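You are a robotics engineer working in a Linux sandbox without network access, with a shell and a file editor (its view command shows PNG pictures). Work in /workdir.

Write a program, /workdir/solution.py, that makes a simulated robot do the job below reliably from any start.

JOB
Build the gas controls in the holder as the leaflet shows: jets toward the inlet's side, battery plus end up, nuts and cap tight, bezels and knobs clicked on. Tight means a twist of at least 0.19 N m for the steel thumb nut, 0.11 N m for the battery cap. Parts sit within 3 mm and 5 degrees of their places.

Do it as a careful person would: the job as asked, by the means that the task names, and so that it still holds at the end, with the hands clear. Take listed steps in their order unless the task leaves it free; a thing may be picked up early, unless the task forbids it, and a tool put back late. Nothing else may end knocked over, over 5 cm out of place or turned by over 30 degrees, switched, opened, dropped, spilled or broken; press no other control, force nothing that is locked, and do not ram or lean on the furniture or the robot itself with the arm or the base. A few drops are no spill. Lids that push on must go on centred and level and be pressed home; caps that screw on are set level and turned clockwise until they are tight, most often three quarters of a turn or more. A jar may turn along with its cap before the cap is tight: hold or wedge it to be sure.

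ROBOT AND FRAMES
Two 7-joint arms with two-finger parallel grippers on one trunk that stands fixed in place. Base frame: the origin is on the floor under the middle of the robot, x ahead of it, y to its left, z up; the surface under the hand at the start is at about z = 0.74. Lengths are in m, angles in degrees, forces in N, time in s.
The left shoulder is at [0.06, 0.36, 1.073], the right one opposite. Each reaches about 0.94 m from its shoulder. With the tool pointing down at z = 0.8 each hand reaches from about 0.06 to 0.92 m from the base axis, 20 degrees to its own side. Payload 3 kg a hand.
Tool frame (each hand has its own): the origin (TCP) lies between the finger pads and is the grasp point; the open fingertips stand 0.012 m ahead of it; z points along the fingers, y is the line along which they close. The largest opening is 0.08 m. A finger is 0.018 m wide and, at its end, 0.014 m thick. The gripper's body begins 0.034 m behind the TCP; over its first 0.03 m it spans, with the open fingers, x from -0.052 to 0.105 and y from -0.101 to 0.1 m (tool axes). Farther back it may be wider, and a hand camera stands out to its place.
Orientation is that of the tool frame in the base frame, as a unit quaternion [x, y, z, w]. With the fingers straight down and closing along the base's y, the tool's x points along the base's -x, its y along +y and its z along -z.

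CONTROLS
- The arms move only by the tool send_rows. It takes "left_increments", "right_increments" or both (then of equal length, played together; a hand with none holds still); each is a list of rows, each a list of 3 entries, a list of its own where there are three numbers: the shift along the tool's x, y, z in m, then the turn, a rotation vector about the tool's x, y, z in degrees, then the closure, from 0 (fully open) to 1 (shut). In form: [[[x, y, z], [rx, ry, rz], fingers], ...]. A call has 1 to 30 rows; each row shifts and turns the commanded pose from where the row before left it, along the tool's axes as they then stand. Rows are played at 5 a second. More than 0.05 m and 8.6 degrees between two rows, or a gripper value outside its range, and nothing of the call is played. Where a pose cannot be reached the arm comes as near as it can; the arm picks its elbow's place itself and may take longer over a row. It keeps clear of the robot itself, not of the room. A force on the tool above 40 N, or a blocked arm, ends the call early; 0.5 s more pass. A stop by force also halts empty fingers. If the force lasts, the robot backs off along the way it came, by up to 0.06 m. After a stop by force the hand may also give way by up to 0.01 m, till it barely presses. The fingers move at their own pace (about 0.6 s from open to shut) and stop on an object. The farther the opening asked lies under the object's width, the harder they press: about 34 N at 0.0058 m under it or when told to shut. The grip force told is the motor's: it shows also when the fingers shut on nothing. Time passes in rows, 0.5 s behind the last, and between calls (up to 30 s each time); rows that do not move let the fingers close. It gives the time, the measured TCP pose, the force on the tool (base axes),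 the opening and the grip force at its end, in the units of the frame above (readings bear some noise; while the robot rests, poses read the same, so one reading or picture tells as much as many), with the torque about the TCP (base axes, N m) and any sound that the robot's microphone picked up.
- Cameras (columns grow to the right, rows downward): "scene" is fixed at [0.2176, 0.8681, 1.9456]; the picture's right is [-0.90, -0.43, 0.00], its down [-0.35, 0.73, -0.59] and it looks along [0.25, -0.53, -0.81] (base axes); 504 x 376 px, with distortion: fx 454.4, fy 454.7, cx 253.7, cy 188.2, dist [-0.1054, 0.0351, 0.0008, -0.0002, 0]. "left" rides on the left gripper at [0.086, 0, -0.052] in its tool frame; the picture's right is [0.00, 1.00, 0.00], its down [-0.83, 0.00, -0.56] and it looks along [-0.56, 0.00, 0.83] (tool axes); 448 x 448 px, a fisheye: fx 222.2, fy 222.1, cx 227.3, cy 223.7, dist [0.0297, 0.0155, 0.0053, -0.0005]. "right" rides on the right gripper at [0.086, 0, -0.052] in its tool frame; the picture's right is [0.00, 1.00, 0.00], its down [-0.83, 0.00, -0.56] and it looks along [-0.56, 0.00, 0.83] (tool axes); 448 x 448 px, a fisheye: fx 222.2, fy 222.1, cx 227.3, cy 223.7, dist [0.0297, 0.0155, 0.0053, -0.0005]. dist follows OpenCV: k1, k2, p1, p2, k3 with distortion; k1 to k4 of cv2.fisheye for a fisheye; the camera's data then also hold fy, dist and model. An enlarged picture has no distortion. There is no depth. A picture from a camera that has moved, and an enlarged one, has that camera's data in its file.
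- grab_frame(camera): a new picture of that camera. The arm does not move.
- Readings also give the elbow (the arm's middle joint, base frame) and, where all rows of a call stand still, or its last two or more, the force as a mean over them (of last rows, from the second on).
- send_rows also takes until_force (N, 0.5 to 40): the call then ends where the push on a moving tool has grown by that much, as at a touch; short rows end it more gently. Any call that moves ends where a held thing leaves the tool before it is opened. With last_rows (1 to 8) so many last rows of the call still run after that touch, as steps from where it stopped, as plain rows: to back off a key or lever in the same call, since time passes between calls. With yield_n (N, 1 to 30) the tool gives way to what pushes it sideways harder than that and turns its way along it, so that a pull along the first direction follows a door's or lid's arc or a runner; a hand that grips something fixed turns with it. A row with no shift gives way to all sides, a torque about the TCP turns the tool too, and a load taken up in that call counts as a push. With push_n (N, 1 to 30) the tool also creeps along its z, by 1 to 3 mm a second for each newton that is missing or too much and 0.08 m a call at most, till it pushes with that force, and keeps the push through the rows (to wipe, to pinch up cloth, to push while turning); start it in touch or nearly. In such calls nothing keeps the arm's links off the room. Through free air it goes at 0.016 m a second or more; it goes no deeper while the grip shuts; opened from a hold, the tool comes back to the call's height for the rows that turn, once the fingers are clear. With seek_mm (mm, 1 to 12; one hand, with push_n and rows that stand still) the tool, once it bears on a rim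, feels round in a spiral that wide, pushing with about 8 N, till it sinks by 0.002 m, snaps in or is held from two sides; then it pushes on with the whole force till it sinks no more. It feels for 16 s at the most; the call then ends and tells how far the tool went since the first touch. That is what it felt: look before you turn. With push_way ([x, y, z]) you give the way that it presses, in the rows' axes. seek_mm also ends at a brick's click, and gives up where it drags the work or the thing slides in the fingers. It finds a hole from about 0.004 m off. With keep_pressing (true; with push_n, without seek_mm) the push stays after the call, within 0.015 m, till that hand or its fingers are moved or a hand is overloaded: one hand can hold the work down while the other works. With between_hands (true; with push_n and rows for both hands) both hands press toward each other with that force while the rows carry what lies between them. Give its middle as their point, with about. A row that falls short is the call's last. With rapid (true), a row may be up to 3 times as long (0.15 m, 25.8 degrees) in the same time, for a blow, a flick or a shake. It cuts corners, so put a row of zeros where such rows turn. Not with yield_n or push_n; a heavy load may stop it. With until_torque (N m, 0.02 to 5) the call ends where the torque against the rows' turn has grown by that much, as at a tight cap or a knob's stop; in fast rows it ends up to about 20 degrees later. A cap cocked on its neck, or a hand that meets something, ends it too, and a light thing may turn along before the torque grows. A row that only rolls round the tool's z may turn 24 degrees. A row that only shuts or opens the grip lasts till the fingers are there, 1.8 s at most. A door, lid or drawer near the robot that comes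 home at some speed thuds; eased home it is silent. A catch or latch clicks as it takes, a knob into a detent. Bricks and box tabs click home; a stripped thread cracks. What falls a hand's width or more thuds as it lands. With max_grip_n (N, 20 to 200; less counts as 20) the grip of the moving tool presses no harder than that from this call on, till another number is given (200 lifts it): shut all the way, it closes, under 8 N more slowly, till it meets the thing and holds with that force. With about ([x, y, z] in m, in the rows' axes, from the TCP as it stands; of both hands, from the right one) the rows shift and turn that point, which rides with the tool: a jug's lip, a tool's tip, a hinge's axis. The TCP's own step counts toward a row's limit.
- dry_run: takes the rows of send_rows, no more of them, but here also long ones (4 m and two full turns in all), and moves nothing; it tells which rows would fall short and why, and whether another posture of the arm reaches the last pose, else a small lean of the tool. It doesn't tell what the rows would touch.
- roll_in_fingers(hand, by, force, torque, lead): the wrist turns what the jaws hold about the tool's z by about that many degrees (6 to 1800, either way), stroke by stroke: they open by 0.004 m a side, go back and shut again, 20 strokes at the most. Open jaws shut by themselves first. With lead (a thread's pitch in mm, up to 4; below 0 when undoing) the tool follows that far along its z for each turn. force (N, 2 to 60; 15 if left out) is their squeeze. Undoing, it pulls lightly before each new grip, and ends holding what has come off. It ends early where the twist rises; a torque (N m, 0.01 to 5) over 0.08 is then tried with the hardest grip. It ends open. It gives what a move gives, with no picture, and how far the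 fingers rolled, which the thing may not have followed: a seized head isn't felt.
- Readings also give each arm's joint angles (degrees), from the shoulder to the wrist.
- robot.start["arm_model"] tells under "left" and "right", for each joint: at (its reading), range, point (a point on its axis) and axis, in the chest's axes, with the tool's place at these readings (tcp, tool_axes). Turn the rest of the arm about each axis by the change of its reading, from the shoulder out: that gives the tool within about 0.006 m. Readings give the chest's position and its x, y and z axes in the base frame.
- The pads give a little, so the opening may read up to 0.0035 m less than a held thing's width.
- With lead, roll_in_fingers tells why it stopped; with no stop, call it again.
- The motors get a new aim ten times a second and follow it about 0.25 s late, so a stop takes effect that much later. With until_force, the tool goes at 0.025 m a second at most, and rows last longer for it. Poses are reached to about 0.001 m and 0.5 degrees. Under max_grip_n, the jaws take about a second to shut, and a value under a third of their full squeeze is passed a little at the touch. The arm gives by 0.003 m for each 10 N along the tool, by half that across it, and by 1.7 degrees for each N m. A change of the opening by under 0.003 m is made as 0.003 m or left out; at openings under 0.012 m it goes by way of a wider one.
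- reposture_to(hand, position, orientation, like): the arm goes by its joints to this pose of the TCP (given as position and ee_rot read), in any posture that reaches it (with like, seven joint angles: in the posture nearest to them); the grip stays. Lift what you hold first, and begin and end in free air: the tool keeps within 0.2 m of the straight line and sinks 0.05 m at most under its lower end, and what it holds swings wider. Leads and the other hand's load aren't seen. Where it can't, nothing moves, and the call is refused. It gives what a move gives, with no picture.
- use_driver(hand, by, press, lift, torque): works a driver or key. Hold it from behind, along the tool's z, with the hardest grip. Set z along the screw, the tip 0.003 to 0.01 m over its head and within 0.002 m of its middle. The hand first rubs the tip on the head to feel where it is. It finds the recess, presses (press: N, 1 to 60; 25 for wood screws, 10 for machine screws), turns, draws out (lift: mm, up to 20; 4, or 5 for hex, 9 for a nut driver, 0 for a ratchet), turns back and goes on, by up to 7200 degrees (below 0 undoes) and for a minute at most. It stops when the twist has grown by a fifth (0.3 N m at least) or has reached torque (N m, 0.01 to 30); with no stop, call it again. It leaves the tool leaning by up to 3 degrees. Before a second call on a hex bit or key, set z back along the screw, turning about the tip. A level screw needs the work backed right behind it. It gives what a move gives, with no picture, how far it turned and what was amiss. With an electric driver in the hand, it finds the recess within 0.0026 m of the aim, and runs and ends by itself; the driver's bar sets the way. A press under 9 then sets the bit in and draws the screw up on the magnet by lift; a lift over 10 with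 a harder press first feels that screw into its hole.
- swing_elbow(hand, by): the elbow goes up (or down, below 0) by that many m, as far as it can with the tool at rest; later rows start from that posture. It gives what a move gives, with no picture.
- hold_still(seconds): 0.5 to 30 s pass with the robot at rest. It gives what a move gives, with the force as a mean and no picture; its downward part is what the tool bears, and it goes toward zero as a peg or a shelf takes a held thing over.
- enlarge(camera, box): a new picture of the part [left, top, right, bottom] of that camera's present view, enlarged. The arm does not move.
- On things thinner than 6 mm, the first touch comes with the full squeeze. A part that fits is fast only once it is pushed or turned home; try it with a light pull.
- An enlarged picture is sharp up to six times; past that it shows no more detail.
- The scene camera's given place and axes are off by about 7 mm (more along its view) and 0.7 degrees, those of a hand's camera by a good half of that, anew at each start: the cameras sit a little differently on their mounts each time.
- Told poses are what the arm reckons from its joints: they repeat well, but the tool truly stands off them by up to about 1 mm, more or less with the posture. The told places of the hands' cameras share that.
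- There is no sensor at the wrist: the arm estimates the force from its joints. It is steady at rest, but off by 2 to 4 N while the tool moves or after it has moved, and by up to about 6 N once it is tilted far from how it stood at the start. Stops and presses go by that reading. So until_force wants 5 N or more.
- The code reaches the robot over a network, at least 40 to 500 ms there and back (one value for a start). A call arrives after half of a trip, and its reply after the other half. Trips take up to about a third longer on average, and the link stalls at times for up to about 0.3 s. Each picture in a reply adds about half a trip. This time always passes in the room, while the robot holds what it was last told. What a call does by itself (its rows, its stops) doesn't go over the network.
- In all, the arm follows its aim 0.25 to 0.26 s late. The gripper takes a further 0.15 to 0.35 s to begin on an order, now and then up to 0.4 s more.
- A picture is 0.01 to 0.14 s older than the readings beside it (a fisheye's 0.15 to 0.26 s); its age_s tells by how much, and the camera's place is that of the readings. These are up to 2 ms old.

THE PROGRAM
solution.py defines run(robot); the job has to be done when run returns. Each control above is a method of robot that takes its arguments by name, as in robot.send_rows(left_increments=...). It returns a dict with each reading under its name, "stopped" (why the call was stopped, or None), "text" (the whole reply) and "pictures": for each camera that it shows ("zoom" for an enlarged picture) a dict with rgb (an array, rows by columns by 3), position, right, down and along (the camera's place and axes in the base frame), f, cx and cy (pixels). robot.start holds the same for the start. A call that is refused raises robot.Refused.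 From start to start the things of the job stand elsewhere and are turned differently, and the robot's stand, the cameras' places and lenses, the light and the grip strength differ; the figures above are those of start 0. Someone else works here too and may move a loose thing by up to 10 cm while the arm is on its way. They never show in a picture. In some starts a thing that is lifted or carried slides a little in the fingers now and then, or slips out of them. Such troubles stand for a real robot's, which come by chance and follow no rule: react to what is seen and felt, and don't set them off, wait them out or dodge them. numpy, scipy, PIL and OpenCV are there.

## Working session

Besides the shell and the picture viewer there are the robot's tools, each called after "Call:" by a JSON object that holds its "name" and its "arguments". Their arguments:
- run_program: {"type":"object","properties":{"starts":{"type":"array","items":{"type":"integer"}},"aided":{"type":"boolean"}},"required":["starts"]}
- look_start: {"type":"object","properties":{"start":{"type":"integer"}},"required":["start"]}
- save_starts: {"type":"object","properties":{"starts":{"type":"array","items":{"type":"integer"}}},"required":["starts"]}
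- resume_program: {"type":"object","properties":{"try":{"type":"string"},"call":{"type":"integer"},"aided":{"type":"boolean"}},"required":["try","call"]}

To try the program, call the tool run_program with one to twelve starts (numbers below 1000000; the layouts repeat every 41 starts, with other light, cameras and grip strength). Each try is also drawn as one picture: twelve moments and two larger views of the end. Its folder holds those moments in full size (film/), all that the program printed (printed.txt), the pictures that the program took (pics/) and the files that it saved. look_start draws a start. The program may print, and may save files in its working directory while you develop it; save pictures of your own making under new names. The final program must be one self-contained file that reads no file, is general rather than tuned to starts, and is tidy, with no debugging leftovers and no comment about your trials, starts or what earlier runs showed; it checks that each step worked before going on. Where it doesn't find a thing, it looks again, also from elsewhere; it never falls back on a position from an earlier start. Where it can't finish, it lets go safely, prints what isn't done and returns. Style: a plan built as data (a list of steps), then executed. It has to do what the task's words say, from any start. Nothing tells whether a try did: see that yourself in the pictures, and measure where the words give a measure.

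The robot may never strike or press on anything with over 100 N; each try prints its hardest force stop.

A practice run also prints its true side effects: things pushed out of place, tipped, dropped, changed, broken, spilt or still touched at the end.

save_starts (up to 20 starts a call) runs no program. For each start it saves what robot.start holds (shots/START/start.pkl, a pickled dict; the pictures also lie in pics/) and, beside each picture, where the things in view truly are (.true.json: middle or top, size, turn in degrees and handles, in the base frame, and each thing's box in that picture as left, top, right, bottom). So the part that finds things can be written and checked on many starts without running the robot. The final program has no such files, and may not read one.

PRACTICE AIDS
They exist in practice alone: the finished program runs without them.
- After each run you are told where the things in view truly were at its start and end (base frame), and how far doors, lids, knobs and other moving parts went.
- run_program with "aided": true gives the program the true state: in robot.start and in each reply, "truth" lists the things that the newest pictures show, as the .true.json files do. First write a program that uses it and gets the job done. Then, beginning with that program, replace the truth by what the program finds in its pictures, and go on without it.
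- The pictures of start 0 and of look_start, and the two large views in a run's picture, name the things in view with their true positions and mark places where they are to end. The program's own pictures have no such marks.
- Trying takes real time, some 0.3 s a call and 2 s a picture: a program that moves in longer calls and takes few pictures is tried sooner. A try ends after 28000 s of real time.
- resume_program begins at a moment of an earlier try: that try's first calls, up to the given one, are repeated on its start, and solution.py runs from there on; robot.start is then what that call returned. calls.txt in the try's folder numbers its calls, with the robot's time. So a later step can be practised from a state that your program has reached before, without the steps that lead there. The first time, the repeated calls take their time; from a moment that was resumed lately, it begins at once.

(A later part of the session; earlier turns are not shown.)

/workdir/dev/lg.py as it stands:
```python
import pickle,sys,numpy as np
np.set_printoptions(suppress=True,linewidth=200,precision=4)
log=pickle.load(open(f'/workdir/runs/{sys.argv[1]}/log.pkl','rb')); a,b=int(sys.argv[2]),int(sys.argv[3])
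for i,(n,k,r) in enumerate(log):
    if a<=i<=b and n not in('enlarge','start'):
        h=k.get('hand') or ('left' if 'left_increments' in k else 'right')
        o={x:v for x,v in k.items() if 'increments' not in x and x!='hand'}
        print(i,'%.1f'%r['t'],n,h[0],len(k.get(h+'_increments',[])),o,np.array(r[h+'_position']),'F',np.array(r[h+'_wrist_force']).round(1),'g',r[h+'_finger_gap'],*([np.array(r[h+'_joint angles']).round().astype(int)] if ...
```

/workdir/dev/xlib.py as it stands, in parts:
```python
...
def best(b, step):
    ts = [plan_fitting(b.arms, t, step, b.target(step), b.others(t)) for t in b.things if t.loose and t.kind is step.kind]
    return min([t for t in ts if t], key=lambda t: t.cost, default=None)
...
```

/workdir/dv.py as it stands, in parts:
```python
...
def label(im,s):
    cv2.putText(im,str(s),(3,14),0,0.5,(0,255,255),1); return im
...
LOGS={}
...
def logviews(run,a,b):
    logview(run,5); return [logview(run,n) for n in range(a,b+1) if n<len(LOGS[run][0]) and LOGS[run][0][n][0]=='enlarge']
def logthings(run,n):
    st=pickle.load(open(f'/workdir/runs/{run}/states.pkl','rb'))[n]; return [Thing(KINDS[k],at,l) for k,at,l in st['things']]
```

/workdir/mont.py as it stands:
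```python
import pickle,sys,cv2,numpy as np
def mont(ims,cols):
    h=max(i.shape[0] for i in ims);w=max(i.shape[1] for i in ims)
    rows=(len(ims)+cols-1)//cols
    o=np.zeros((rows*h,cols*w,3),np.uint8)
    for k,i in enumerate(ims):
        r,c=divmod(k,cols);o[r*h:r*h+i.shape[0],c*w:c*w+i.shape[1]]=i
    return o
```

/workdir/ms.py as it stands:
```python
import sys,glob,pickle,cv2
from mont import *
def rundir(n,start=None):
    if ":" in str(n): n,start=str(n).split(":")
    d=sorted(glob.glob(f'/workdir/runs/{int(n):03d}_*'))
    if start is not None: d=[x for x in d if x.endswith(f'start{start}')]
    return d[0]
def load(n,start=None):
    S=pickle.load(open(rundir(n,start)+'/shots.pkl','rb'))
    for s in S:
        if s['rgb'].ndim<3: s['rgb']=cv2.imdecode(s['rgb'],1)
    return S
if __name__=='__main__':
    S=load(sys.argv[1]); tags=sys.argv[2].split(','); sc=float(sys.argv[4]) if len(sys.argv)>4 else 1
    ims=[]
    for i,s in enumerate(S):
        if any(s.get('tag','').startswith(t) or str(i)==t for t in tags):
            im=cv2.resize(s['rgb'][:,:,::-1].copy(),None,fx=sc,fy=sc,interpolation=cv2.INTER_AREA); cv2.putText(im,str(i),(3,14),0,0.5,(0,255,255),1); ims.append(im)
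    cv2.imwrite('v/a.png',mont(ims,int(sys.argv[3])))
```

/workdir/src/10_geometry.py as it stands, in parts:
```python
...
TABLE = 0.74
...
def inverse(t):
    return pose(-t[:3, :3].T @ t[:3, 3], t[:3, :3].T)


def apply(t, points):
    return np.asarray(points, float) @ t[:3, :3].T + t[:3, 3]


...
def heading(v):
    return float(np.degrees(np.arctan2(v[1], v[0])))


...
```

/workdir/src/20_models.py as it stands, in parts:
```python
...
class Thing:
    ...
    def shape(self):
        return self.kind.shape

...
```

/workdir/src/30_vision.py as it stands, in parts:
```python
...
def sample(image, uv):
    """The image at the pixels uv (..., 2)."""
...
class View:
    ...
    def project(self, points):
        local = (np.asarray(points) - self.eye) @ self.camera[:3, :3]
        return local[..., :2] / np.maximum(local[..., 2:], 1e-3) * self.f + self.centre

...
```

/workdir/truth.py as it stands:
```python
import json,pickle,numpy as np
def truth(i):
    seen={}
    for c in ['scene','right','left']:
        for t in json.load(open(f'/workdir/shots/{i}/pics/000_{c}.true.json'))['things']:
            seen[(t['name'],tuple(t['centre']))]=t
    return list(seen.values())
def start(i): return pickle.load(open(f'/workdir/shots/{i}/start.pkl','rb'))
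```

Call:
{"name": "run_program", "arguments": {"starts": [1,5,6,10,12,16,18,22,24,26,27,28]}}

```text
start 1: the program ran to its end; ended at 267 s after 168 calls; force stops 0; side effects: none; picture: runs/019_start1/film.png
truly, at the start (base frame, m): gas manifold middle [0.803, 0.062, 0.774], turned -91.0 degrees; control strip middle [0.89, 0.069, 0.762], turned -95.0 degrees; gas valve middle [0.885, 0.43, 0.779], turned 42.0 degrees; gas valve middle [0.863, 0.336, 0.779], turned -54.0 degrees; gas valve middle [0.6, 0.254, 0.752], turned 144.0 degrees; white spacer middle [0.625, 0.402, 0.758], turned 126.0 degrees; white spacer middle [0.585, 0.292, 0.758], turned 18.0 degrees; teal battery middle [0.51, -0.323, 0.765], turned 56.0 degrees; black bezel middle [0.596, 0.076, 0.747], turned -109.0 degrees; small silver knob middle [0.674, 0.132, 0.765], turned -85.0 degrees; black bezel middle [0.594, -0.17, 0.747], turned -32.0 degrees; small silver knob middle [0.829, -0.182, 0.767], turned -62.0 degrees; black bezel middle [0.912, -0.277, 0.761], turned -134.0 degrees; small silver knob middle [0.604, -0.245, 0.753], turned 153.0 degrees; steel thumb nut middle [0.747, 0.523, 0.761], turned 135.0 degrees; steel thumb nut middle [0.661, 0.49, 0.761], turned 29.0 degrees
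truly, at the end (base frame, m): gas manifold middle [0.803, 0.062, 0.774], turned -91.0 degrees; control strip middle [0.89, 0.069, 0.762], turned -95.0 degrees; gas valve middle [0.885, 0.43, 0.779], turned 42.0 degrees; gas valve middle [0.863, 0.336, 0.779], turned -54.0 degrees; gas valve middle [0.6, 0.254, 0.752], turned 144.0 degrees; white spacer middle [0.625, 0.402, 0.758], turned 126.0 degrees; white spacer middle [0.585, 0.292, 0.758], turned 18.0 degrees; teal battery middle [0.51, -0.323, 0.765], turned 56.0 degrees; black bezel middle [0.596, 0.076, 0.747], turned -109.0 degrees; small silver knob middle [0.674, 0.132, 0.765], turned -85.0 degrees; black bezel middle [0.594, -0.17, 0.747], turned -32.0 degrees; small silver knob middle [0.829, -0.182, 0.767], turned -62.0 degrees; black bezel middle [0.912, -0.277, 0.761], turned -134.0 degrees; small silver knob middle [0.604, -0.245, 0.753], turned 153.0 degrees; steel thumb nut middle [0.747, 0.523, 0.761], turned 135.0 degrees; steel thumb nut middle [0.661, 0.49, 0.761], turned 29.0 degrees

start 5: the program ran to its end; ended at 234 s after 184 calls; force stops 0; side effects: none; picture: runs/019_start5/film.png
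truly, at the start (base frame, m): gas manifold middle [0.752, -0.002, 0.774], turned -90.0 degrees; control strip middle [0.824, -0.013, 0.762], turned -90.0 degrees; gas valve middle [0.568, 0.115, 0.752], turned 57.0 degrees; gas valve middle [0.675, 0.498, 0.779], turned -3.0 degrees; gas valve middle [0.54, 0.299, 0.779], turned 111.0 degrees; white spacer middle [0.85, 0.206, 0.758], turned -11.0 degrees; white spacer middle [0.575, 0.39, 0.758], turned -138.0 degrees; teal battery middle [0.696, -0.53, 0.765], turned -171.0 degrees; black bezel middle [0.858, -0.268, 0.747], turned -20.0 degrees; small silver knob middle [0.707, -0.474, 0.762], turned -158.0 degrees; black bezel middle [0.563, -0.345, 0.751], turned 55.0 degrees; small silver knob middle [0.715, -0.38, 0.767], turned -96.0 degrees; black bezel middle [0.589, -0.159, 0.75], turned -136.0 degrees; small silver knob middle [0.575, -0.479, 0.753], turned 26.0 degrees; steel thumb nut middle [0.729, 0.466, 0.747], turned -54.0 degrees; steel thumb nut middle [0.69, 0.148, 0.752], turned 87.0 degrees
truly, at the end (base frame, m): gas manifold middle [0.752, -0.002, 0.774], turned -90.0 degrees; control strip middle [0.824, -0.013, 0.762], turned -90.0 degrees; gas valve middle [0.568, 0.115, 0.752], turned 57.0 degrees; gas valve middle [0.675, 0.498, 0.779], turned -3.0 degrees; gas valve middle [0.54, 0.299, 0.779], turned 111.0 degrees; white spacer middle [0.85, 0.206, 0.758], turned -11.0 degrees; white spacer middle [0.575, 0.39, 0.758], turned -138.0 degrees; teal battery middle [0.696, -0.53, 0.765], turned -171.0 degrees; black bezel middle [0.858, -0.268, 0.747], turned -20.0 degrees; small silver knob middle [0.707, -0.474, 0.762], turned -158.0 degrees; black bezel middle [0.563, -0.345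, 0.751], turned 55.0 degrees; small silver knob middle [0.715, -0.38, 0.767], turned -96.0 degrees; black bezel middle [0.589, -0.159, 0.75], turned -136.0 degrees; small silver knob middle [0.575, -0.479, 0.753], turned 26.0 degrees; steel thumb nut middle [0.729, 0.466, 0.747], turned -54.0 degrees; steel thumb nut middle [0.69, 0.148, 0.752], turned 87.0 degrees

start 6: the program ran to its end; ended at 267 s after 181 calls; force stops 0; side effects: none; picture: runs/019_start6/film.png
truly, at the start (base frame, m): gas manifold middle [0.737, 0.029, 0.774], turned -96.0 degrees; control strip middle [0.835, 0.061, 0.762], turned -93.0 degrees; gas valve middle [0.782, 0.211, 0.766], turned 17.0 degrees; gas valve middle [0.727, 0.354, 0.793], turned 126.0 degrees; gas valve middle [0.551, 0.467, 0.752], turned 177.0 degrees; white spacer middle [0.562, 0.314, 0.758], turned -177.0 degrees; white spacer middle [0.587, 0.356, 0.747], turned 91.0 degrees; teal battery middle [0.56, -0.021, 0.765], turned -21.0 degrees; black bezel middle [0.597, -0.252, 0.761], turned 54.0 degrees; small silver knob middle [0.737, -0.214, 0.767], turned -58.0 degrees; black bezel middle [0.627, -0.052, 0.759], turned -140.0 degrees; small silver knob middle [0.698, -0.467, 0.753], turned -85.0 degrees; black bezel middle [0.532, -0.384, 0.747], turned 87.0 degrees; small silver knob middle [0.803, -0.206, 0.76], turned -170.0 degrees; steel thumb nut middle [0.813, 0.506, 0.747], turned 155.0 degrees; steel thumb nut middle [0.652, 0.252, 0.752], turned -10.0 degrees
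truly, at the end (base frame, m): gas manifold middle [0.737, 0.029, 0.774], turned -96.0 degrees; control strip middle [0.835, 0.061, 0.762], turned -93.0 degrees; gas valve middle [0.782, 0.211, 0.766], turned 17.0 degrees; gas valve middle [0.727, 0.354, 0.793], turned 126.0 degrees; gas valve middle [0.551, 0.467, 0.752], turned 177.0 degrees; white spacer middle [0.562, 0.314, 0.758], turned -177.0 degrees; white spacer middle [0.587, 0.356, 0.747], turned 91.0 degrees; teal battery middle [0.56, -0.021, 0.765], turned -21.0 degrees; black bezel middle [0.597, -0.252, 0.761], turned 54.0 degrees; small silver knob middle [0.737, -0.214, 0.767], turned -58.0 degrees; black bezel middle [0.627, -0.052, 0.759], turned -140.0 degrees; small silver knob middle [0.698, -0.467, 0.753], turned -85.0 degrees; black bezel middle [0.532, -0.384, 0.747], turned 87.0 degrees; small silver knob middle [0.803, -0.206, 0.76], turned -170.0 degrees; steel thumb nut middle [0.813, 0.506, 0.747], turned 155.0 degrees; steel thumb nut middle [0.652, 0.252, 0.752], turned -10.0 degrees

start 10: the program ran to its end; ended at 288 s after 166 calls; force stops 0; side effects: none; picture: runs/019_start10/film.png
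truly, at the start (base frame, m): gas manifold middle [0.691, 0.045, 0.774], turned -86.0 degrees; control strip middle [0.794, 0.019, 0.762], turned -93.0 degrees; gas valve middle [0.628, 0.515, 0.779], turned 171.0 degrees; gas valve middle [0.782, 0.255, 0.779], turned 120.0 degrees; gas valve middle [0.753, 0.515, 0.779], turned -43.0 degrees; white spacer middle [0.588, 0.491, 0.747], turned 167.0 degrees; white spacer middle [0.594, 0.127, 0.77], turned 155.0 degrees; teal battery middle [0.522, -0.361, 0.765], turned 99.0 degrees; black bezel middle [0.83, -0.274, 0.747], turned 96.0 degrees; small silver knob middle [0.585, 0.0, 0.765], turned -99.0 degrees; black bezel middle [0.716, -0.235, 0.761], turned 79.0 degrees; small silver knob middle [0.528, -0.089, 0.753], turned 145.0 degrees; black bezel middle [0.628, -0.181, 0.761], turned -154.0 degrees; small silver knob middle [0.736, -0.475, 0.753], turned 92.0 degrees; steel thumb nut middle [0.822, 0.342, 0.747], turned -49.0 degrees; steel thumb nut middle [0.769, 0.441, 0.747], turned 4.0 degrees
truly, at the end (base frame, m): gas manifold middle [0.691, 0.045, 0.774], turned -86.0 degrees; control strip middle [0.794, 0.019, 0.762], turned -93.0 degrees; gas valve middle [0.628, 0.515, 0.779], turned 171.0 degrees; gas valve middle [0.782, 0.255, 0.779], turned 120.0 degrees; gas valve middle [0.753, 0.515, 0.779], turned -43.0 degrees; white spacer middle [0.588, 0.491, 0.747], turned 167.0 degrees; white spacer middle [0.594, 0.127, 0.77], turned 155.0 degrees; teal battery middle [0.522, -0.361, 0.765], turned 99.0 degrees; black bezel middle [0.83, -0.274, 0.747], turned 96.0 degrees; small silver knob middle [0.585, 0.0, 0.765], turned -99.0 degrees; black bezel middle [0.716, -0.235, 0.761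], turned 79.0 degrees; small silver knob middle [0.528, -0.089, 0.753], turned 145.0 degrees; black bezel middle [0.628, -0.181, 0.761], turned -154.0 degrees; small silver knob middle [0.736, -0.475, 0.753], turned 92.0 degrees; steel thumb nut middle [0.822, 0.342, 0.747], turned -49.0 degrees; steel thumb nut middle [0.769, 0.441, 0.747], turned 4.0 degrees

start 12: the program ran to its end; ended at 143 s after 66 calls; force stops 0; side effects: none; picture: runs/019_start12/film.png
truly, at the start (base frame, m): gas manifold middle [0.655, 0.06, 0.774], turned -91.0 degrees; control strip middle [0.752, 0.083, 0.762], turned -90.0 degrees; gas valve middle [0.674, 0.561, 0.779], turned -69.0 degrees; gas valve middle [0.734, 0.512, 0.779], turned -178.0 degrees; gas valve middle [0.449, 0.331, 0.779], turned 71.0 degrees; white spacer middle [0.598, 0.283, 0.747], turned 90.0 degrees; white spacer middle [0.783, 0.366, 0.758], turned 163.0 degrees; teal battery middle [0.373, -0.265, 0.765], turned -175.0 degrees; black bezel middle [0.49, -0.183, 0.751], turned 25.0 degrees; small silver knob middle [0.51, 0.047, 0.765], turned -55.0 degrees; black bezel middle [0.649, -0.328, 0.761], turned 132.0 degrees; small silver knob middle [0.569, -0.176, 0.767], turned -19.0 degrees; black bezel middle [0.437, -0.074, 0.747], turned -92.0 degrees; small silver knob middle [0.766, -0.183, 0.753], turned 74.0 degrees; steel thumb nut middle [0.555, 0.555, 0.747], turned 58.0 degrees; steel thumb nut middle [0.595, 0.08, 0.752], turned -102.0 degrees
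truly, at the end (base frame, m): gas manifold middle [0.655, 0.06, 0.774], turned -91.0 degrees; control strip middle [0.752, 0.083, 0.762], turned -90.0 degrees; gas valve middle [0.674, 0.561, 0.779], turned -69.0 degrees; gas valve middle [0.734, 0.512, 0.779], turned -178.0 degrees; gas valve middle [0.449, 0.331, 0.779], turned 71.0 degrees; white spacer middle [0.598, 0.283, 0.747], turned 90.0 degrees; white spacer middle [0.783, 0.366, 0.758], turned 163.0 degrees; teal battery middle [0.373, -0.265, 0.765], turned -175.0 degrees; black bezel middle [0.49, -0.183, 0.751], turned 25.0 degrees; small silver knob middle [0.51, 0.047, 0.765], turned -55.0 degrees; black bezel middle [0.649, -0.328, 0.761], turned 132.0 degrees; small silver knob middle [0.569, -0.176, 0.767], turned -19.0 degrees; black bezel middle [0.437, -0.074, 0.747], turned -92.0 degrees; small silver knob middle [0.766, -0.183, 0.753], turned 74.0 degrees; steel thumb nut middle [0.555, 0.555, 0.747], turned 58.0 degrees; steel thumb nut middle [0.595, 0.08, 0.752], turned -102.0 degrees
Traceback (most recent call last):
  File "solution.py", line 1311, in travel
    arm.move(*plan_route(arm, goal, self.others(arm.held and arm.held.thing)))
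              ~~~~~~~~~~^^^^^^^^^^^^^^^^^^^^^^^^^^^^^^^^^^^^^^^^^^^^^^^^^^^^^
  File "solution.py", line 1241, in plan_route
    raise Trouble(f"no clear way for the {arm.hand} hand")
<run_path>.Trouble: no clear way for the left hand

start 16: the program ran to its end; ended at 264 s after 171 calls; force stops 0; side effects: none; picture: runs/019_start16/film.png
truly, at the start (base frame, m): gas manifold middle [0.751, 0.073, 0.774], turned -89.0 degrees; control strip middle [0.836, 0.063, 0.762], turned -89.0 degrees; gas valve middle [0.649, 0.386, 0.793], turned 17.0 degrees; gas valve middle [0.665, 0.168, 0.791], turned -117.0 degrees; gas valve middle [0.877, 0.442, 0.752], turned -158.0 degrees; white spacer middle [0.784, 0.298, 0.758], turned 56.0 degrees; white spacer middle [0.818, 0.571, 0.758], turned -41.0 degrees; teal battery middle [0.835, -0.173, 0.765], turned 13.0 degrees; black bezel middle [0.536, 0.005, 0.747], turned -34.0 degrees; small silver knob middle [0.854, -0.297, 0.759], turned -89.0 degrees; black bezel middle [0.77, -0.164, 0.761], turned 165.0 degrees; small silver knob middle [0.626, 0.031, 0.765], turned -148.0 degrees; black bezel middle [0.545, -0.319, 0.747], turned 98.0 degrees; small silver knob middle [0.899, -0.187, 0.753], turned -101.0 degrees; steel thumb nut middle [0.669, 0.555, 0.747], turned 127.0 degrees; steel thumb nut middle [0.554, 0.412, 0.747], turned -106.0 degrees
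truly, at the end (base frame, m): gas manifold middle [0.751, 0.073, 0.774], turned -89.0 degrees; control strip middle [0.836, 0.063, 0.762], turned -89.0 degrees; gas valve middle [0.649, 0.386, 0.793], turned 17.0 degrees; gas valve middle [0.665, 0.168, 0.791], turned -117.0 degrees; gas valve middle [0.877, 0.442, 0.752], turned -158.0 degrees; white spacer middle [0.784, 0.298, 0.758], turned 56.0 degrees; white spacer middle [0.818, 0.571, 0.758], turned -41.0 degrees; teal battery middle [0.835, -0.173, 0.765], turned 13.0 degrees; black bezel middle [0.536, 0.005, 0.747], turned -34.0 degrees; small silver knob middle [0.854, -0.297, 0.759], turned -89.0 degrees; black bezel middle [0.77, -0.164, 0.761], turned 165.0 degrees; small silver knob middle [0.626, 0.031, 0.765], turned -148.0 degrees; black bezel middle [0.545, -0.319, 0.747], turned 98.0 degrees; small silver knob middle [0.899, -0.187, 0.753], turned -101.0 degrees; steel thumb nut middle [0.669, 0.555, 0.747], turned 127.0 degrees; steel thumb nut middle [0.554, 0.412, 0.747], turned -106.0 degrees

start 18: the program ran to its end; ended at 320 s after 182 calls; force stops 0; side effects: none; picture: runs/019_start18/film.png
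truly, at the start (base frame, m): gas manifold middle [0.423, 0.263, 0.774], turned 111.0 degrees; control strip middle [0.794, 0.134, 0.762], turned -88.0 degrees; gas valve middle [0.655, 0.611, 0.779], turned -75.0 degrees; gas valve middle [0.587, 0.107, 0.791], turned -118.0 degrees; gas valve middle [0.782, 0.581, 0.779], turned 129.0 degrees; white spacer middle [0.528, 0.518, 0.747], turned 89.0 degrees; white spacer middle [0.592, 0.265, 0.77], turned -11.0 degrees; teal battery middle [0.667, 0.214, 0.765], turned -132.0 degrees; black bezel middle [0.506, -0.174, 0.751], turned 35.0 degrees; small silver knob middle [0.689, -0.36, 0.76], turned 155.0 degrees; black bezel middle [0.84, -0.155, 0.747], turned -123.0 degrees; small silver knob middle [0.653, 0.042, 0.753], turned 24.0 degrees; black bezel middle [0.578, -0.358, 0.761], turned 103.0 degrees; small silver knob middle [0.736, -0.275, 0.767], turned -22.0 degrees; steel thumb nut middle [0.711, 0.501, 0.761], turned -99.0 degrees; steel thumb nut middle [0.769, 0.44, 0.747], turned 104.0 degrees
truly, at the end (base frame, m): gas manifold middle [0.423, 0.263, 0.774], turned 111.0 degrees; control strip middle [0.794, 0.134, 0.762], turned -88.0 degrees; gas valve middle [0.655, 0.611, 0.779], turned -75.0 degrees; gas valve middle [0.587, 0.107, 0.791], turned -118.0 degrees; gas valve middle [0.782, 0.581, 0.779], turned 129.0 degrees; white spacer middle [0.528, 0.518, 0.747], turned 89.0 degrees; white spacer middle [0.592, 0.265, 0.77], turned -11.0 degrees; teal battery middle [0.667, 0.214, 0.765], turned -132.0 degrees; black bezel middle [0.506, -0.174, 0.751], turned 35.0 degrees; small silver knob middle [0.689, -0.36, 0.76], turned 155.0 degrees; black bezel middle [0.84, -0.155, 0.747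], turned -123.0 degrees; small silver knob middle [0.653, 0.042, 0.753], turned 24.0 degrees; black bezel middle [0.578, -0.358, 0.761], turned 103.0 degrees; small silver knob middle [0.736, -0.275, 0.767], turned -22.0 degrees; steel thumb nut middle [0.711, 0.501, 0.761], turned -99.0 degrees; steel thumb nut middle [0.769, 0.44, 0.747], turned 104.0 degrees

start 22: the program ran to its end; ended at 139 s after 72 calls; force stops 0; side effects: none; picture: runs/019_start22/film.png
truly, at the start (base frame, m): gas manifold middle [0.65, -0.058, 0.774], turned -89.0 degrees; control strip middle [0.747, -0.048, 0.762], turned -93.0 degrees; gas valve middle [0.587, 0.447, 0.779], turned 0.0 degrees; gas valve middle [0.549, -0.031, 0.791], turned 150.0 degrees; gas valve middle [0.468, 0.081, 0.779], turned 117.0 degrees; white spacer middle [0.454, 0.356, 0.772], turned -137.0 degrees; white spacer middle [0.665, 0.421, 0.758], turned 168.0 degrees; teal battery middle [0.336, -0.084, 0.765], turned -135.0 degrees; black bezel middle [0.481, -0.293, 0.751], turned 115.0 degrees; small silver knob middle [0.512, -0.125, 0.765], turned 21.0 degrees; black bezel middle [0.578, -0.571, 0.747], turned -43.0 degrees; small silver knob middle [0.472, -0.45, 0.761], turned -133.0 degrees; black bezel middle [0.696, -0.29, 0.761], turned -64.0 degrees; small silver knob middle [0.621, -0.348, 0.767], turned -118.0 degrees; steel thumb nut middle [0.369, 0.208, 0.752], turned 118.0 degrees; steel thumb nut middle [0.55, 0.175, 0.75], turned -152.0 degrees
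truly, at the end (base frame, m): gas manifold middle [0.65, -0.058, 0.774], turned -89.0 degrees; control strip middle [0.747, -0.048, 0.762], turned -93.0 degrees; gas valve middle [0.587, 0.447, 0.779], turned 0.0 degrees; gas valve middle [0.549, -0.031, 0.791], turned 150.0 degrees; gas valve middle [0.468, 0.081, 0.779], turned 117.0 degrees; white spacer middle [0.454, 0.356, 0.772], turned -137.0 degrees; white spacer middle [0.665, 0.421, 0.758], turned 168.0 degrees; teal battery middle [0.336, -0.084, 0.765], turned -135.0 degrees; black bezel middle [0.481, -0.293, 0.751], turned 115.0 degrees; small silver knob middle [0.512, -0.125, 0.765], turned 21.0 degrees; black bezel middle [0.578, -0.571, 0.747], turned -43.0 degrees; small silver knob middle [0.472, -0.45, 0.761], turned -133.0 degrees; black bezel middle [0.696, -0.29, 0.761], turned -64.0 degrees; small silver knob middle [0.621, -0.348, 0.767], turned -118.0 degrees; steel thumb nut middle [0.369, 0.208, 0.752], turned 118.0 degrees; steel thumb nut middle [0.55, 0.175, 0.75], turned -152.0 degrees
Traceback (most recent call last):
  File "solution.py", line 1311, in travel
    arm.move(*plan_route(arm, goal, self.others(arm.held and arm.held.thing)))
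              ~~~~~~~~~~^^^^^^^^^^^^^^^^^^^^^^^^^^^^^^^^^^^^^^^^^^^^^^^^^^^^^
  File "solution.py", line 1241, in plan_route
    raise Trouble(f"no clear way for the {arm.hand} hand")
<run_path>.Trouble: no clear way for the left hand

start 24: the program ran to its end; ended at 244 s after 174 calls; force stops 0; side effects: none; picture: runs/019_start24/film.png
truly, at the start (base frame, m): gas manifold middle [0.695, -0.06, 0.774], turned 89.0 degrees; control strip middle [0.779, -0.071, 0.762], turned -92.0 degrees; gas valve middle [0.533, 0.299, 0.779], turned -159.0 degrees; gas valve middle [0.598, 0.413, 0.779], turned 39.0 degrees; gas valve middle [0.692, 0.132, 0.752], turned 113.0 degrees; white spacer middle [0.725, 0.136, 0.758], turned -163.0 degrees; white spacer middle [0.548, 0.406, 0.758], turned 64.0 degrees; teal battery middle [0.794, -0.427, 0.765], turned -136.0 degrees; black bezel middle [0.54, -0.15, 0.75], turned -44.0 degrees; small silver knob middle [0.666, -0.077, 0.759], turned -83.0 degrees; black bezel middle [0.775, -0.303, 0.751], turned 120.0 degrees; small silver knob middle [0.669, -0.44, 0.767], turned 156.0 degrees; black bezel middle [0.534, -0.47, 0.751], turned -108.0 degrees; small silver knob middle [0.531, -0.546, 0.753], turned -179.0 degrees; steel thumb nut middle [0.766, 0.373, 0.752], turned 94.0 degrees; steel thumb nut middle [0.541, 0.052, 0.747], turned -132.0 degrees
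truly, at the end (base frame, m): gas manifold middle [0.695, -0.06, 0.774], turned 89.0 degrees; control strip middle [0.779, -0.071, 0.762], turned -92.0 degrees; gas valve middle [0.533, 0.299, 0.779], turned -159.0 degrees; gas valve middle [0.598, 0.413, 0.779], turned 39.0 degrees; gas valve middle [0.692, 0.132, 0.752], turned 113.0 degrees; white spacer middle [0.725, 0.136, 0.758], turned -163.0 degrees; white spacer middle [0.548, 0.406, 0.758], turned 64.0 degrees; teal battery middle [0.794, -0.427, 0.765], turned -136.0 degrees; black bezel middle [0.54, -0.15, 0.75], turned -44.0 degrees; small silver knob middle [0.666, -0.077, 0.759], turned -83.0 degrees; black bezel middle [0.775, -0.303, 0.751], turned 120.0 degrees; small silver knob middle [0.669, -0.44, 0.767], turned 156.0 degrees; black bezel middle [0.534, -0.47, 0.751], turned -108.0 degrees; small silver knob middle [0.531, -0.546, 0.753], turned -179.0 degrees; steel thumb nut middle [0.766, 0.373, 0.752], turned 94.0 degrees; steel thumb nut middle [0.541, 0.052, 0.747], turned -132.0 degrees

start 26: the program ran to its end; ended at 287 s after 174 calls; force stops 0; side effects: none; picture: runs/019_start26/film.png
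truly, at the start (base frame, m): gas manifold middle [0.691, -0.013, 0.774], turned -90.0 degrees; control strip middle [0.778, -0.015, 0.762], turned -93.0 degrees; gas valve middle [0.496, 0.282, 0.779], turned -11.0 degrees; gas valve middle [0.625, 0.479, 0.779], turned 124.0 degrees; gas valve middle [0.565, -0.068, 0.791], turned -172.0 degrees; white spacer middle [0.541, 0.35, 0.758], turned 95.0 degrees; white spacer middle [0.501, 0.362, 0.758], turned 49.0 degrees; teal battery middle [0.394, -0.215, 0.765], turned 57.0 degrees; black bezel middle [0.697, -0.249, 0.761], turned 74.0 degrees; small silver knob middle [0.623, -0.15, 0.765], turned -76.0 degrees; black bezel middle [0.784, -0.281, 0.747], turned 81.0 degrees; small silver knob middle [0.772, -0.445, 0.762], turned -105.0 degrees; black bezel middle [0.595, -0.513, 0.747], turned -120.0 degrees; small silver knob middle [0.698, -0.486, 0.753], turned 127.0 degrees; steel thumb nut middle [0.851, 0.305, 0.761], turned 81.0 degrees; steel thumb nut middle [0.555, 0.071, 0.759], turned -58.0 degrees
truly, at the end (base frame, m): gas manifold middle [0.691, -0.013, 0.774], turned -90.0 degrees; control strip middle [0.778, -0.015, 0.762], turned -93.0 degrees; gas valve middle [0.496, 0.282, 0.779], turned -11.0 degrees; gas valve middle [0.625, 0.479, 0.779], turned 124.0 degrees; gas valve middle [0.565, -0.068, 0.791], turned -172.0 degrees; white spacer middle [0.541, 0.35, 0.758], turned 95.0 degrees; white spacer middle [0.501, 0.362, 0.758], turned 49.0 degrees; teal battery middle [0.394, -0.215, 0.765], turned 57.0 degrees; black bezel middle [0.697, -0.249, 0.761], turned 74.0 degrees; small silver knob middle [0.623, -0.15, 0.765], turned -76.0 degrees; black bezel middle [0.784, -0.281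, 0.747], turned 81.0 degrees; small silver knob middle [0.772, -0.445, 0.762], turned -105.0 degrees; black bezel middle [0.595, -0.513, 0.747], turned -120.0 degrees; small silver knob middle [0.698, -0.486, 0.753], turned 127.0 degrees; steel thumb nut middle [0.851, 0.305, 0.761], turned 81.0 degrees; steel thumb nut middle [0.555, 0.071, 0.759], turned -58.0 degrees

start 27: the program ran to its end; ended at 221 s after 159 calls; force stops 0; side effects: none; picture: runs/019_start27/film.png
truly, at the start (base frame, m): gas manifold middle [0.535, 0.16, 0.774], turned 99.0 degrees; control strip middle [0.876, 0.053, 0.762], turned -88.0 degrees; gas valve middle [0.776, 0.247, 0.779], turned 102.0 degrees; gas valve middle [0.813, 0.579, 0.779], turned 35.0 degrees; gas valve middle [0.938, 0.336, 0.779], turned -178.0 degrees; white spacer middle [0.644, 0.231, 0.758], turned -38.0 degrees; white spacer middle [0.805, 0.353, 0.772], turned -110.0 degrees; teal battery middle [0.77, -0.122, 0.765], turned -49.0 degrees; black bezel middle [0.75, -0.368, 0.761], turned 120.0 degrees; small silver knob middle [0.79, -0.05, 0.753], turned 60.0 degrees; black bezel middle [0.64, -0.052, 0.75], turned -32.0 degrees; small silver knob middle [0.926, -0.241, 0.753], turned -150.0 degrees; black bezel middle [0.584, -0.253, 0.747], turned -44.0 degrees; small silver knob middle [0.667, -0.366, 0.767], turned 143.0 degrees; steel thumb nut middle [0.613, 0.499, 0.747], turned -47.0 degrees; steel thumb nut middle [0.742, 0.067, 0.747], turned -178.0 degrees
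truly, at the end (base frame, m): gas manifold middle [0.535, 0.16, 0.774], turned 99.0 degrees; control strip middle [0.876, 0.053, 0.762], turned -88.0 degrees; gas valve middle [0.776, 0.247, 0.779], turned 102.0 degrees; gas valve middle [0.813, 0.579, 0.779], turned 35.0 degrees; gas valve middle [0.938, 0.336, 0.779], turned -178.0 degrees; white spacer middle [0.644, 0.231, 0.758], turned -38.0 degrees; white spacer middle [0.805, 0.353, 0.772], turned -110.0 degrees; teal battery middle [0.77, -0.122, 0.765], turned -49.0 degrees; black bezel middle [0.75, -0.368, 0.761], turned 120.0 degrees; small silver knob middle [0.79, -0.05, 0.753], turned 60.0 degrees; black bezel middle [0.64, -0.052, 0.75], turned -32.0 degrees; small silver knob middle [0.926, -0.241, 0.753], turned -150.0 degrees; black bezel middle [0.584, -0.253, 0.747], turned -44.0 degrees; small silver knob middle [0.667, -0.366, 0.767], turned 143.0 degrees; steel thumb nut middle [0.613, 0.499, 0.747], turned -47.0 degrees; steel thumb nut middle [0.742, 0.067, 0.747], turned -178.0 degrees

start 28: the program ran to its end; ended at 282 s after 162 calls; force stops 0; side effects: none; picture: runs/019_start28/film.png
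truly, at the start (base frame, m): gas manifold middle [0.79, 0.075, 0.774], turned -93.0 degrees; control strip middle [0.885, 0.049, 0.762], turned -95.0 degrees; gas valve middle [0.613, 0.344, 0.779], turned 55.0 degrees; gas valve middle [0.613, 0.428, 0.779], turned -85.0 degrees; gas valve middle [0.831, 0.504, 0.779], turned -32.0 degrees; white spacer middle [0.663, 0.351, 0.772], turned -109.0 degrees; white spacer middle [0.862, 0.351, 0.758], turned 147.0 degrees; teal battery middle [0.944, -0.258, 0.765], turned 135.0 degrees; black bezel middle [0.701, 0.117, 0.759], turned 40.0 degrees; small silver knob middle [0.659, -0.449, 0.753], turned -17.0 degrees; black bezel middle [0.768, -0.458, 0.747], turned -151.0 degrees; small silver knob middle [0.875, -0.229, 0.761], turned -17.0 degrees; black bezel middle [0.786, -0.384, 0.761], turned -5.0 degrees; small silver knob middle [0.654, -0.316, 0.767], turned 151.0 degrees; steel thumb nut middle [0.639, 0.483, 0.752], turned -119.0 degrees; steel thumb nut middle [0.744, 0.537, 0.747], turned 43.0 degrees
truly, at the end (base frame, m): gas manifold middle [0.79, 0.075, 0.774], turned -93.0 degrees; control strip middle [0.885, 0.049, 0.762], turned -95.0 degrees; gas valve middle [0.613, 0.344, 0.779], turned 55.0 degrees; gas valve middle [0.613, 0.428, 0.779], turned -85.0 degrees; gas valve middle [0.831, 0.504, 0.779], turned -32.0 degrees; white spacer middle [0.663, 0.351, 0.772], turned -109.0 degrees; white spacer middle [0.862, 0.351, 0.758], turned 147.0 degrees; teal battery middle [0.944, -0.258, 0.765], turned 135.0 degrees; black bezel middle [0.701, 0.117, 0.759], turned 40.0 degrees; small silver knob middle [0.659, -0.449, 0.753], turned -17.0 degrees; black bezel middle [0.768, -0.458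, 0.747], turned -151.0 degrees; small silver knob middle [0.875, -0.229, 0.761], turned -17.0 degrees; black bezel middle [0.786, -0.384, 0.761], turned -5.0 degrees; small silver knob middle [0.654, -0.316, 0.767], turned 151.0 degrees; steel thumb nut middle [0.639, 0.483, 0.752], turned -119.0 degrees; steel thumb nut middle [0.744, 0.537, 0.747], turned 43.0 degrees
```

```bash
cd /workdir
cat > dev/sv.py <<'E'
from dv import *
STARTS=[1,5,6,10,12,16,18,22,24,26,27,28]
def data(s):
    run=f'019_start{s}'; LOGS.clear(); large,scan=pickle.load(open(f'runs/{run}/scan.pkl','rb'))
    return run,large,scan,logthings(run,large[1])
def ortho(views,items,px=0.0018):
    xs,ys=np.meshgrid(np.arange(1.1,0.28,-px),np.arange(0.72,-0.66,-px),indexing='ij'); P=np.stack([xs,ys,np.full(xs.shape,TABLE+0.014)],-1)
    out=np.zeros(xs.shape+(3,)); best=np.full(xs.shape,1e9)
    for v in views:
        uv=v.project(P); d=np.abs(uv-224).max(-1)+np.where((uv[...,1]>330)&(np.abs(uv[...,0]-224)>110),60,0); ok=(np.abs(uv-224).max(-1)<223)&(d<best)
        out[ok]=sample(v.rgb,uv)[ok]; best[ok]=d[ok]
    im=out[...,::-1].astype(np.uint8).copy()
    for t in items:
        p=apply(t.at,t.shape.points); p=p[p[:,2]<TABLE+0.025]
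        for x,y,z in p[::2]: cv2.circle(im,(int((0.72-y)/px),int((1.1-x)/px)),0,(0,255,0),-1)
    return im
E
cat > /tmp/t.py <<'E'
from dev.sv import *
ims=[]
for s in STARTS:
    run,large,scan,T=data(s); H=inverse(T[0].at)
    print(s,T[0].at[:3,3].round(3),' '.join(f'{t.kind.name[:5]} {((H@t.at)[:2,3]*1000).round()} {heading((H@t.at)[:3,0]):.0f}|' for t in T[1:]))
    ims.append(label(cv2.resize(ortho(logviews(run,large[0]+1,large[1]),T),None,fx=0.78,fy=0.78,interpolation=cv2.INTER_AREA),s))
cv2.imwrite('v/a.png',mont(ims,3))
E
./py /tmp/t.py; tail -12 runs/019_start12/full.txt | head -5;  ./py dev/lg.py 019_start12 60 66 q; ./py dev/lg.py 019_start22 68 72 q
```

```text
1 [0.689 0.086 0.739] strip [ 18. 201.] -6| manif [ 24. 102.] -1| board [-348.   62.] 2| plain [366. 121.] -6| leafl [-53. 285.] -1|
5 [ 0.639 -0.012  0.739] strip [  1. 186.] -0| manif [-10. 101.] -1| board [-334.   66.] 0| plain [335.  44.] 7| leafl [-36. 274.] -2|
6 [0.64  0.038 0.739] strip [-26. 194.] -3| manif [ 6. 85.] -6| board [-336.   62.] 0| plain [340.  34.] -5| leafl [ 36. 259.] -0|
10 [0.589 0.038 0.739] strip [ 19. 205.] -3| manif [-6. 90.] 4| board [-334.   66.] -0| plain [336.  65.] -0| leafl [ 21. 275.] 0|
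12 [0.54  0.087 0.739] strip [  5. 212.] -0| manif [ 29. 103.] -0| board [-333.   64.] -0| plain [336.  73.] 2| leafl [  2. 264.] 0|
16 [0.64  0.087 0.74 ] strip [ 24. 196.] 1| manif [ 15. 100.] 1| board [-320.   60.] -1| plain [335.  65.] 0| leafl [  6. 283.] 1|
18 [0.59  0.136 0.74 ] strip [  3. 205.] 1| manif [-131. -155.] -159| board [-323.   53.] -1| plain [371.  57.] 15| leafl [-92. 288.] -0|
22 [ 0.54  -0.063  0.738] strip [-15. 207.] -3| manif [-5. 98.] 1| plain [332.  55.] -4| leafl [ -1. 279.] -3|
24 [ 0.589 -0.062  0.739] strip [  8. 191.] -2| manif [ -2. 119.] 179| board [-334.   66.] -0| plain [335.  65.] 0| leafl [-57. 264.] 3|
26 [ 0.588 -0.012  0.74 ] strip [  1. 189.] -3| manif [ 1. 89.] -0| board [-341.  170.] 4| plain [334.  66.] 0| leafl [117. 269.] 5|
27 [0.688 0.088 0.738] strip [ 34. 188.] 2| manif [ -75. -141.] -171| board [-328.   62.] -3| plain [355.  62.] 1| leafl [ 36. 265.] -6|
28 [0.687 0.037 0.74 ] strip [-10. 197.] -5| manif [-38.  90.] -3| board [-334.   68.] -0| plain [336.  64.] -0| leafl [ 28. 288.] 0|
Traceback (most recent call last):
  File "solution.py", line 1854, in run
    if k: b.travel(arm, next(stops))
          ~~~~~~~~^^^^^^^^^^^^^^^^^^
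  File "solution.py", line 1311, in travel
61 136.5 send_rows r 10 {} [ 0.3588 -0.5194  1.0997] F [-0.2 -0.2 -0.9] g 0.0799 [-10 -41 -16 151 -11  70 -18]  
62 138.8 send_rows l 8 {} [0.414  0.5383 1.0005] F [-1.   1.3 -0.5] g 0.0799 [-34 -10  11 139  -6  70 -21]  
65 142.8 send_rows l 14 {} [0.3432 0.6809 1.0279] F [0.8 1.9 0.6] g 0.0799 [-37 -18 -12 144  -5  53 -90]  
68 138.7 send_rows l 14 {} [0.3462 0.5288 1.0272] F [ 1.4 -0.5 -1.3] g 0.08 [-20 -37 -11 160  -8  57 -69]  
```

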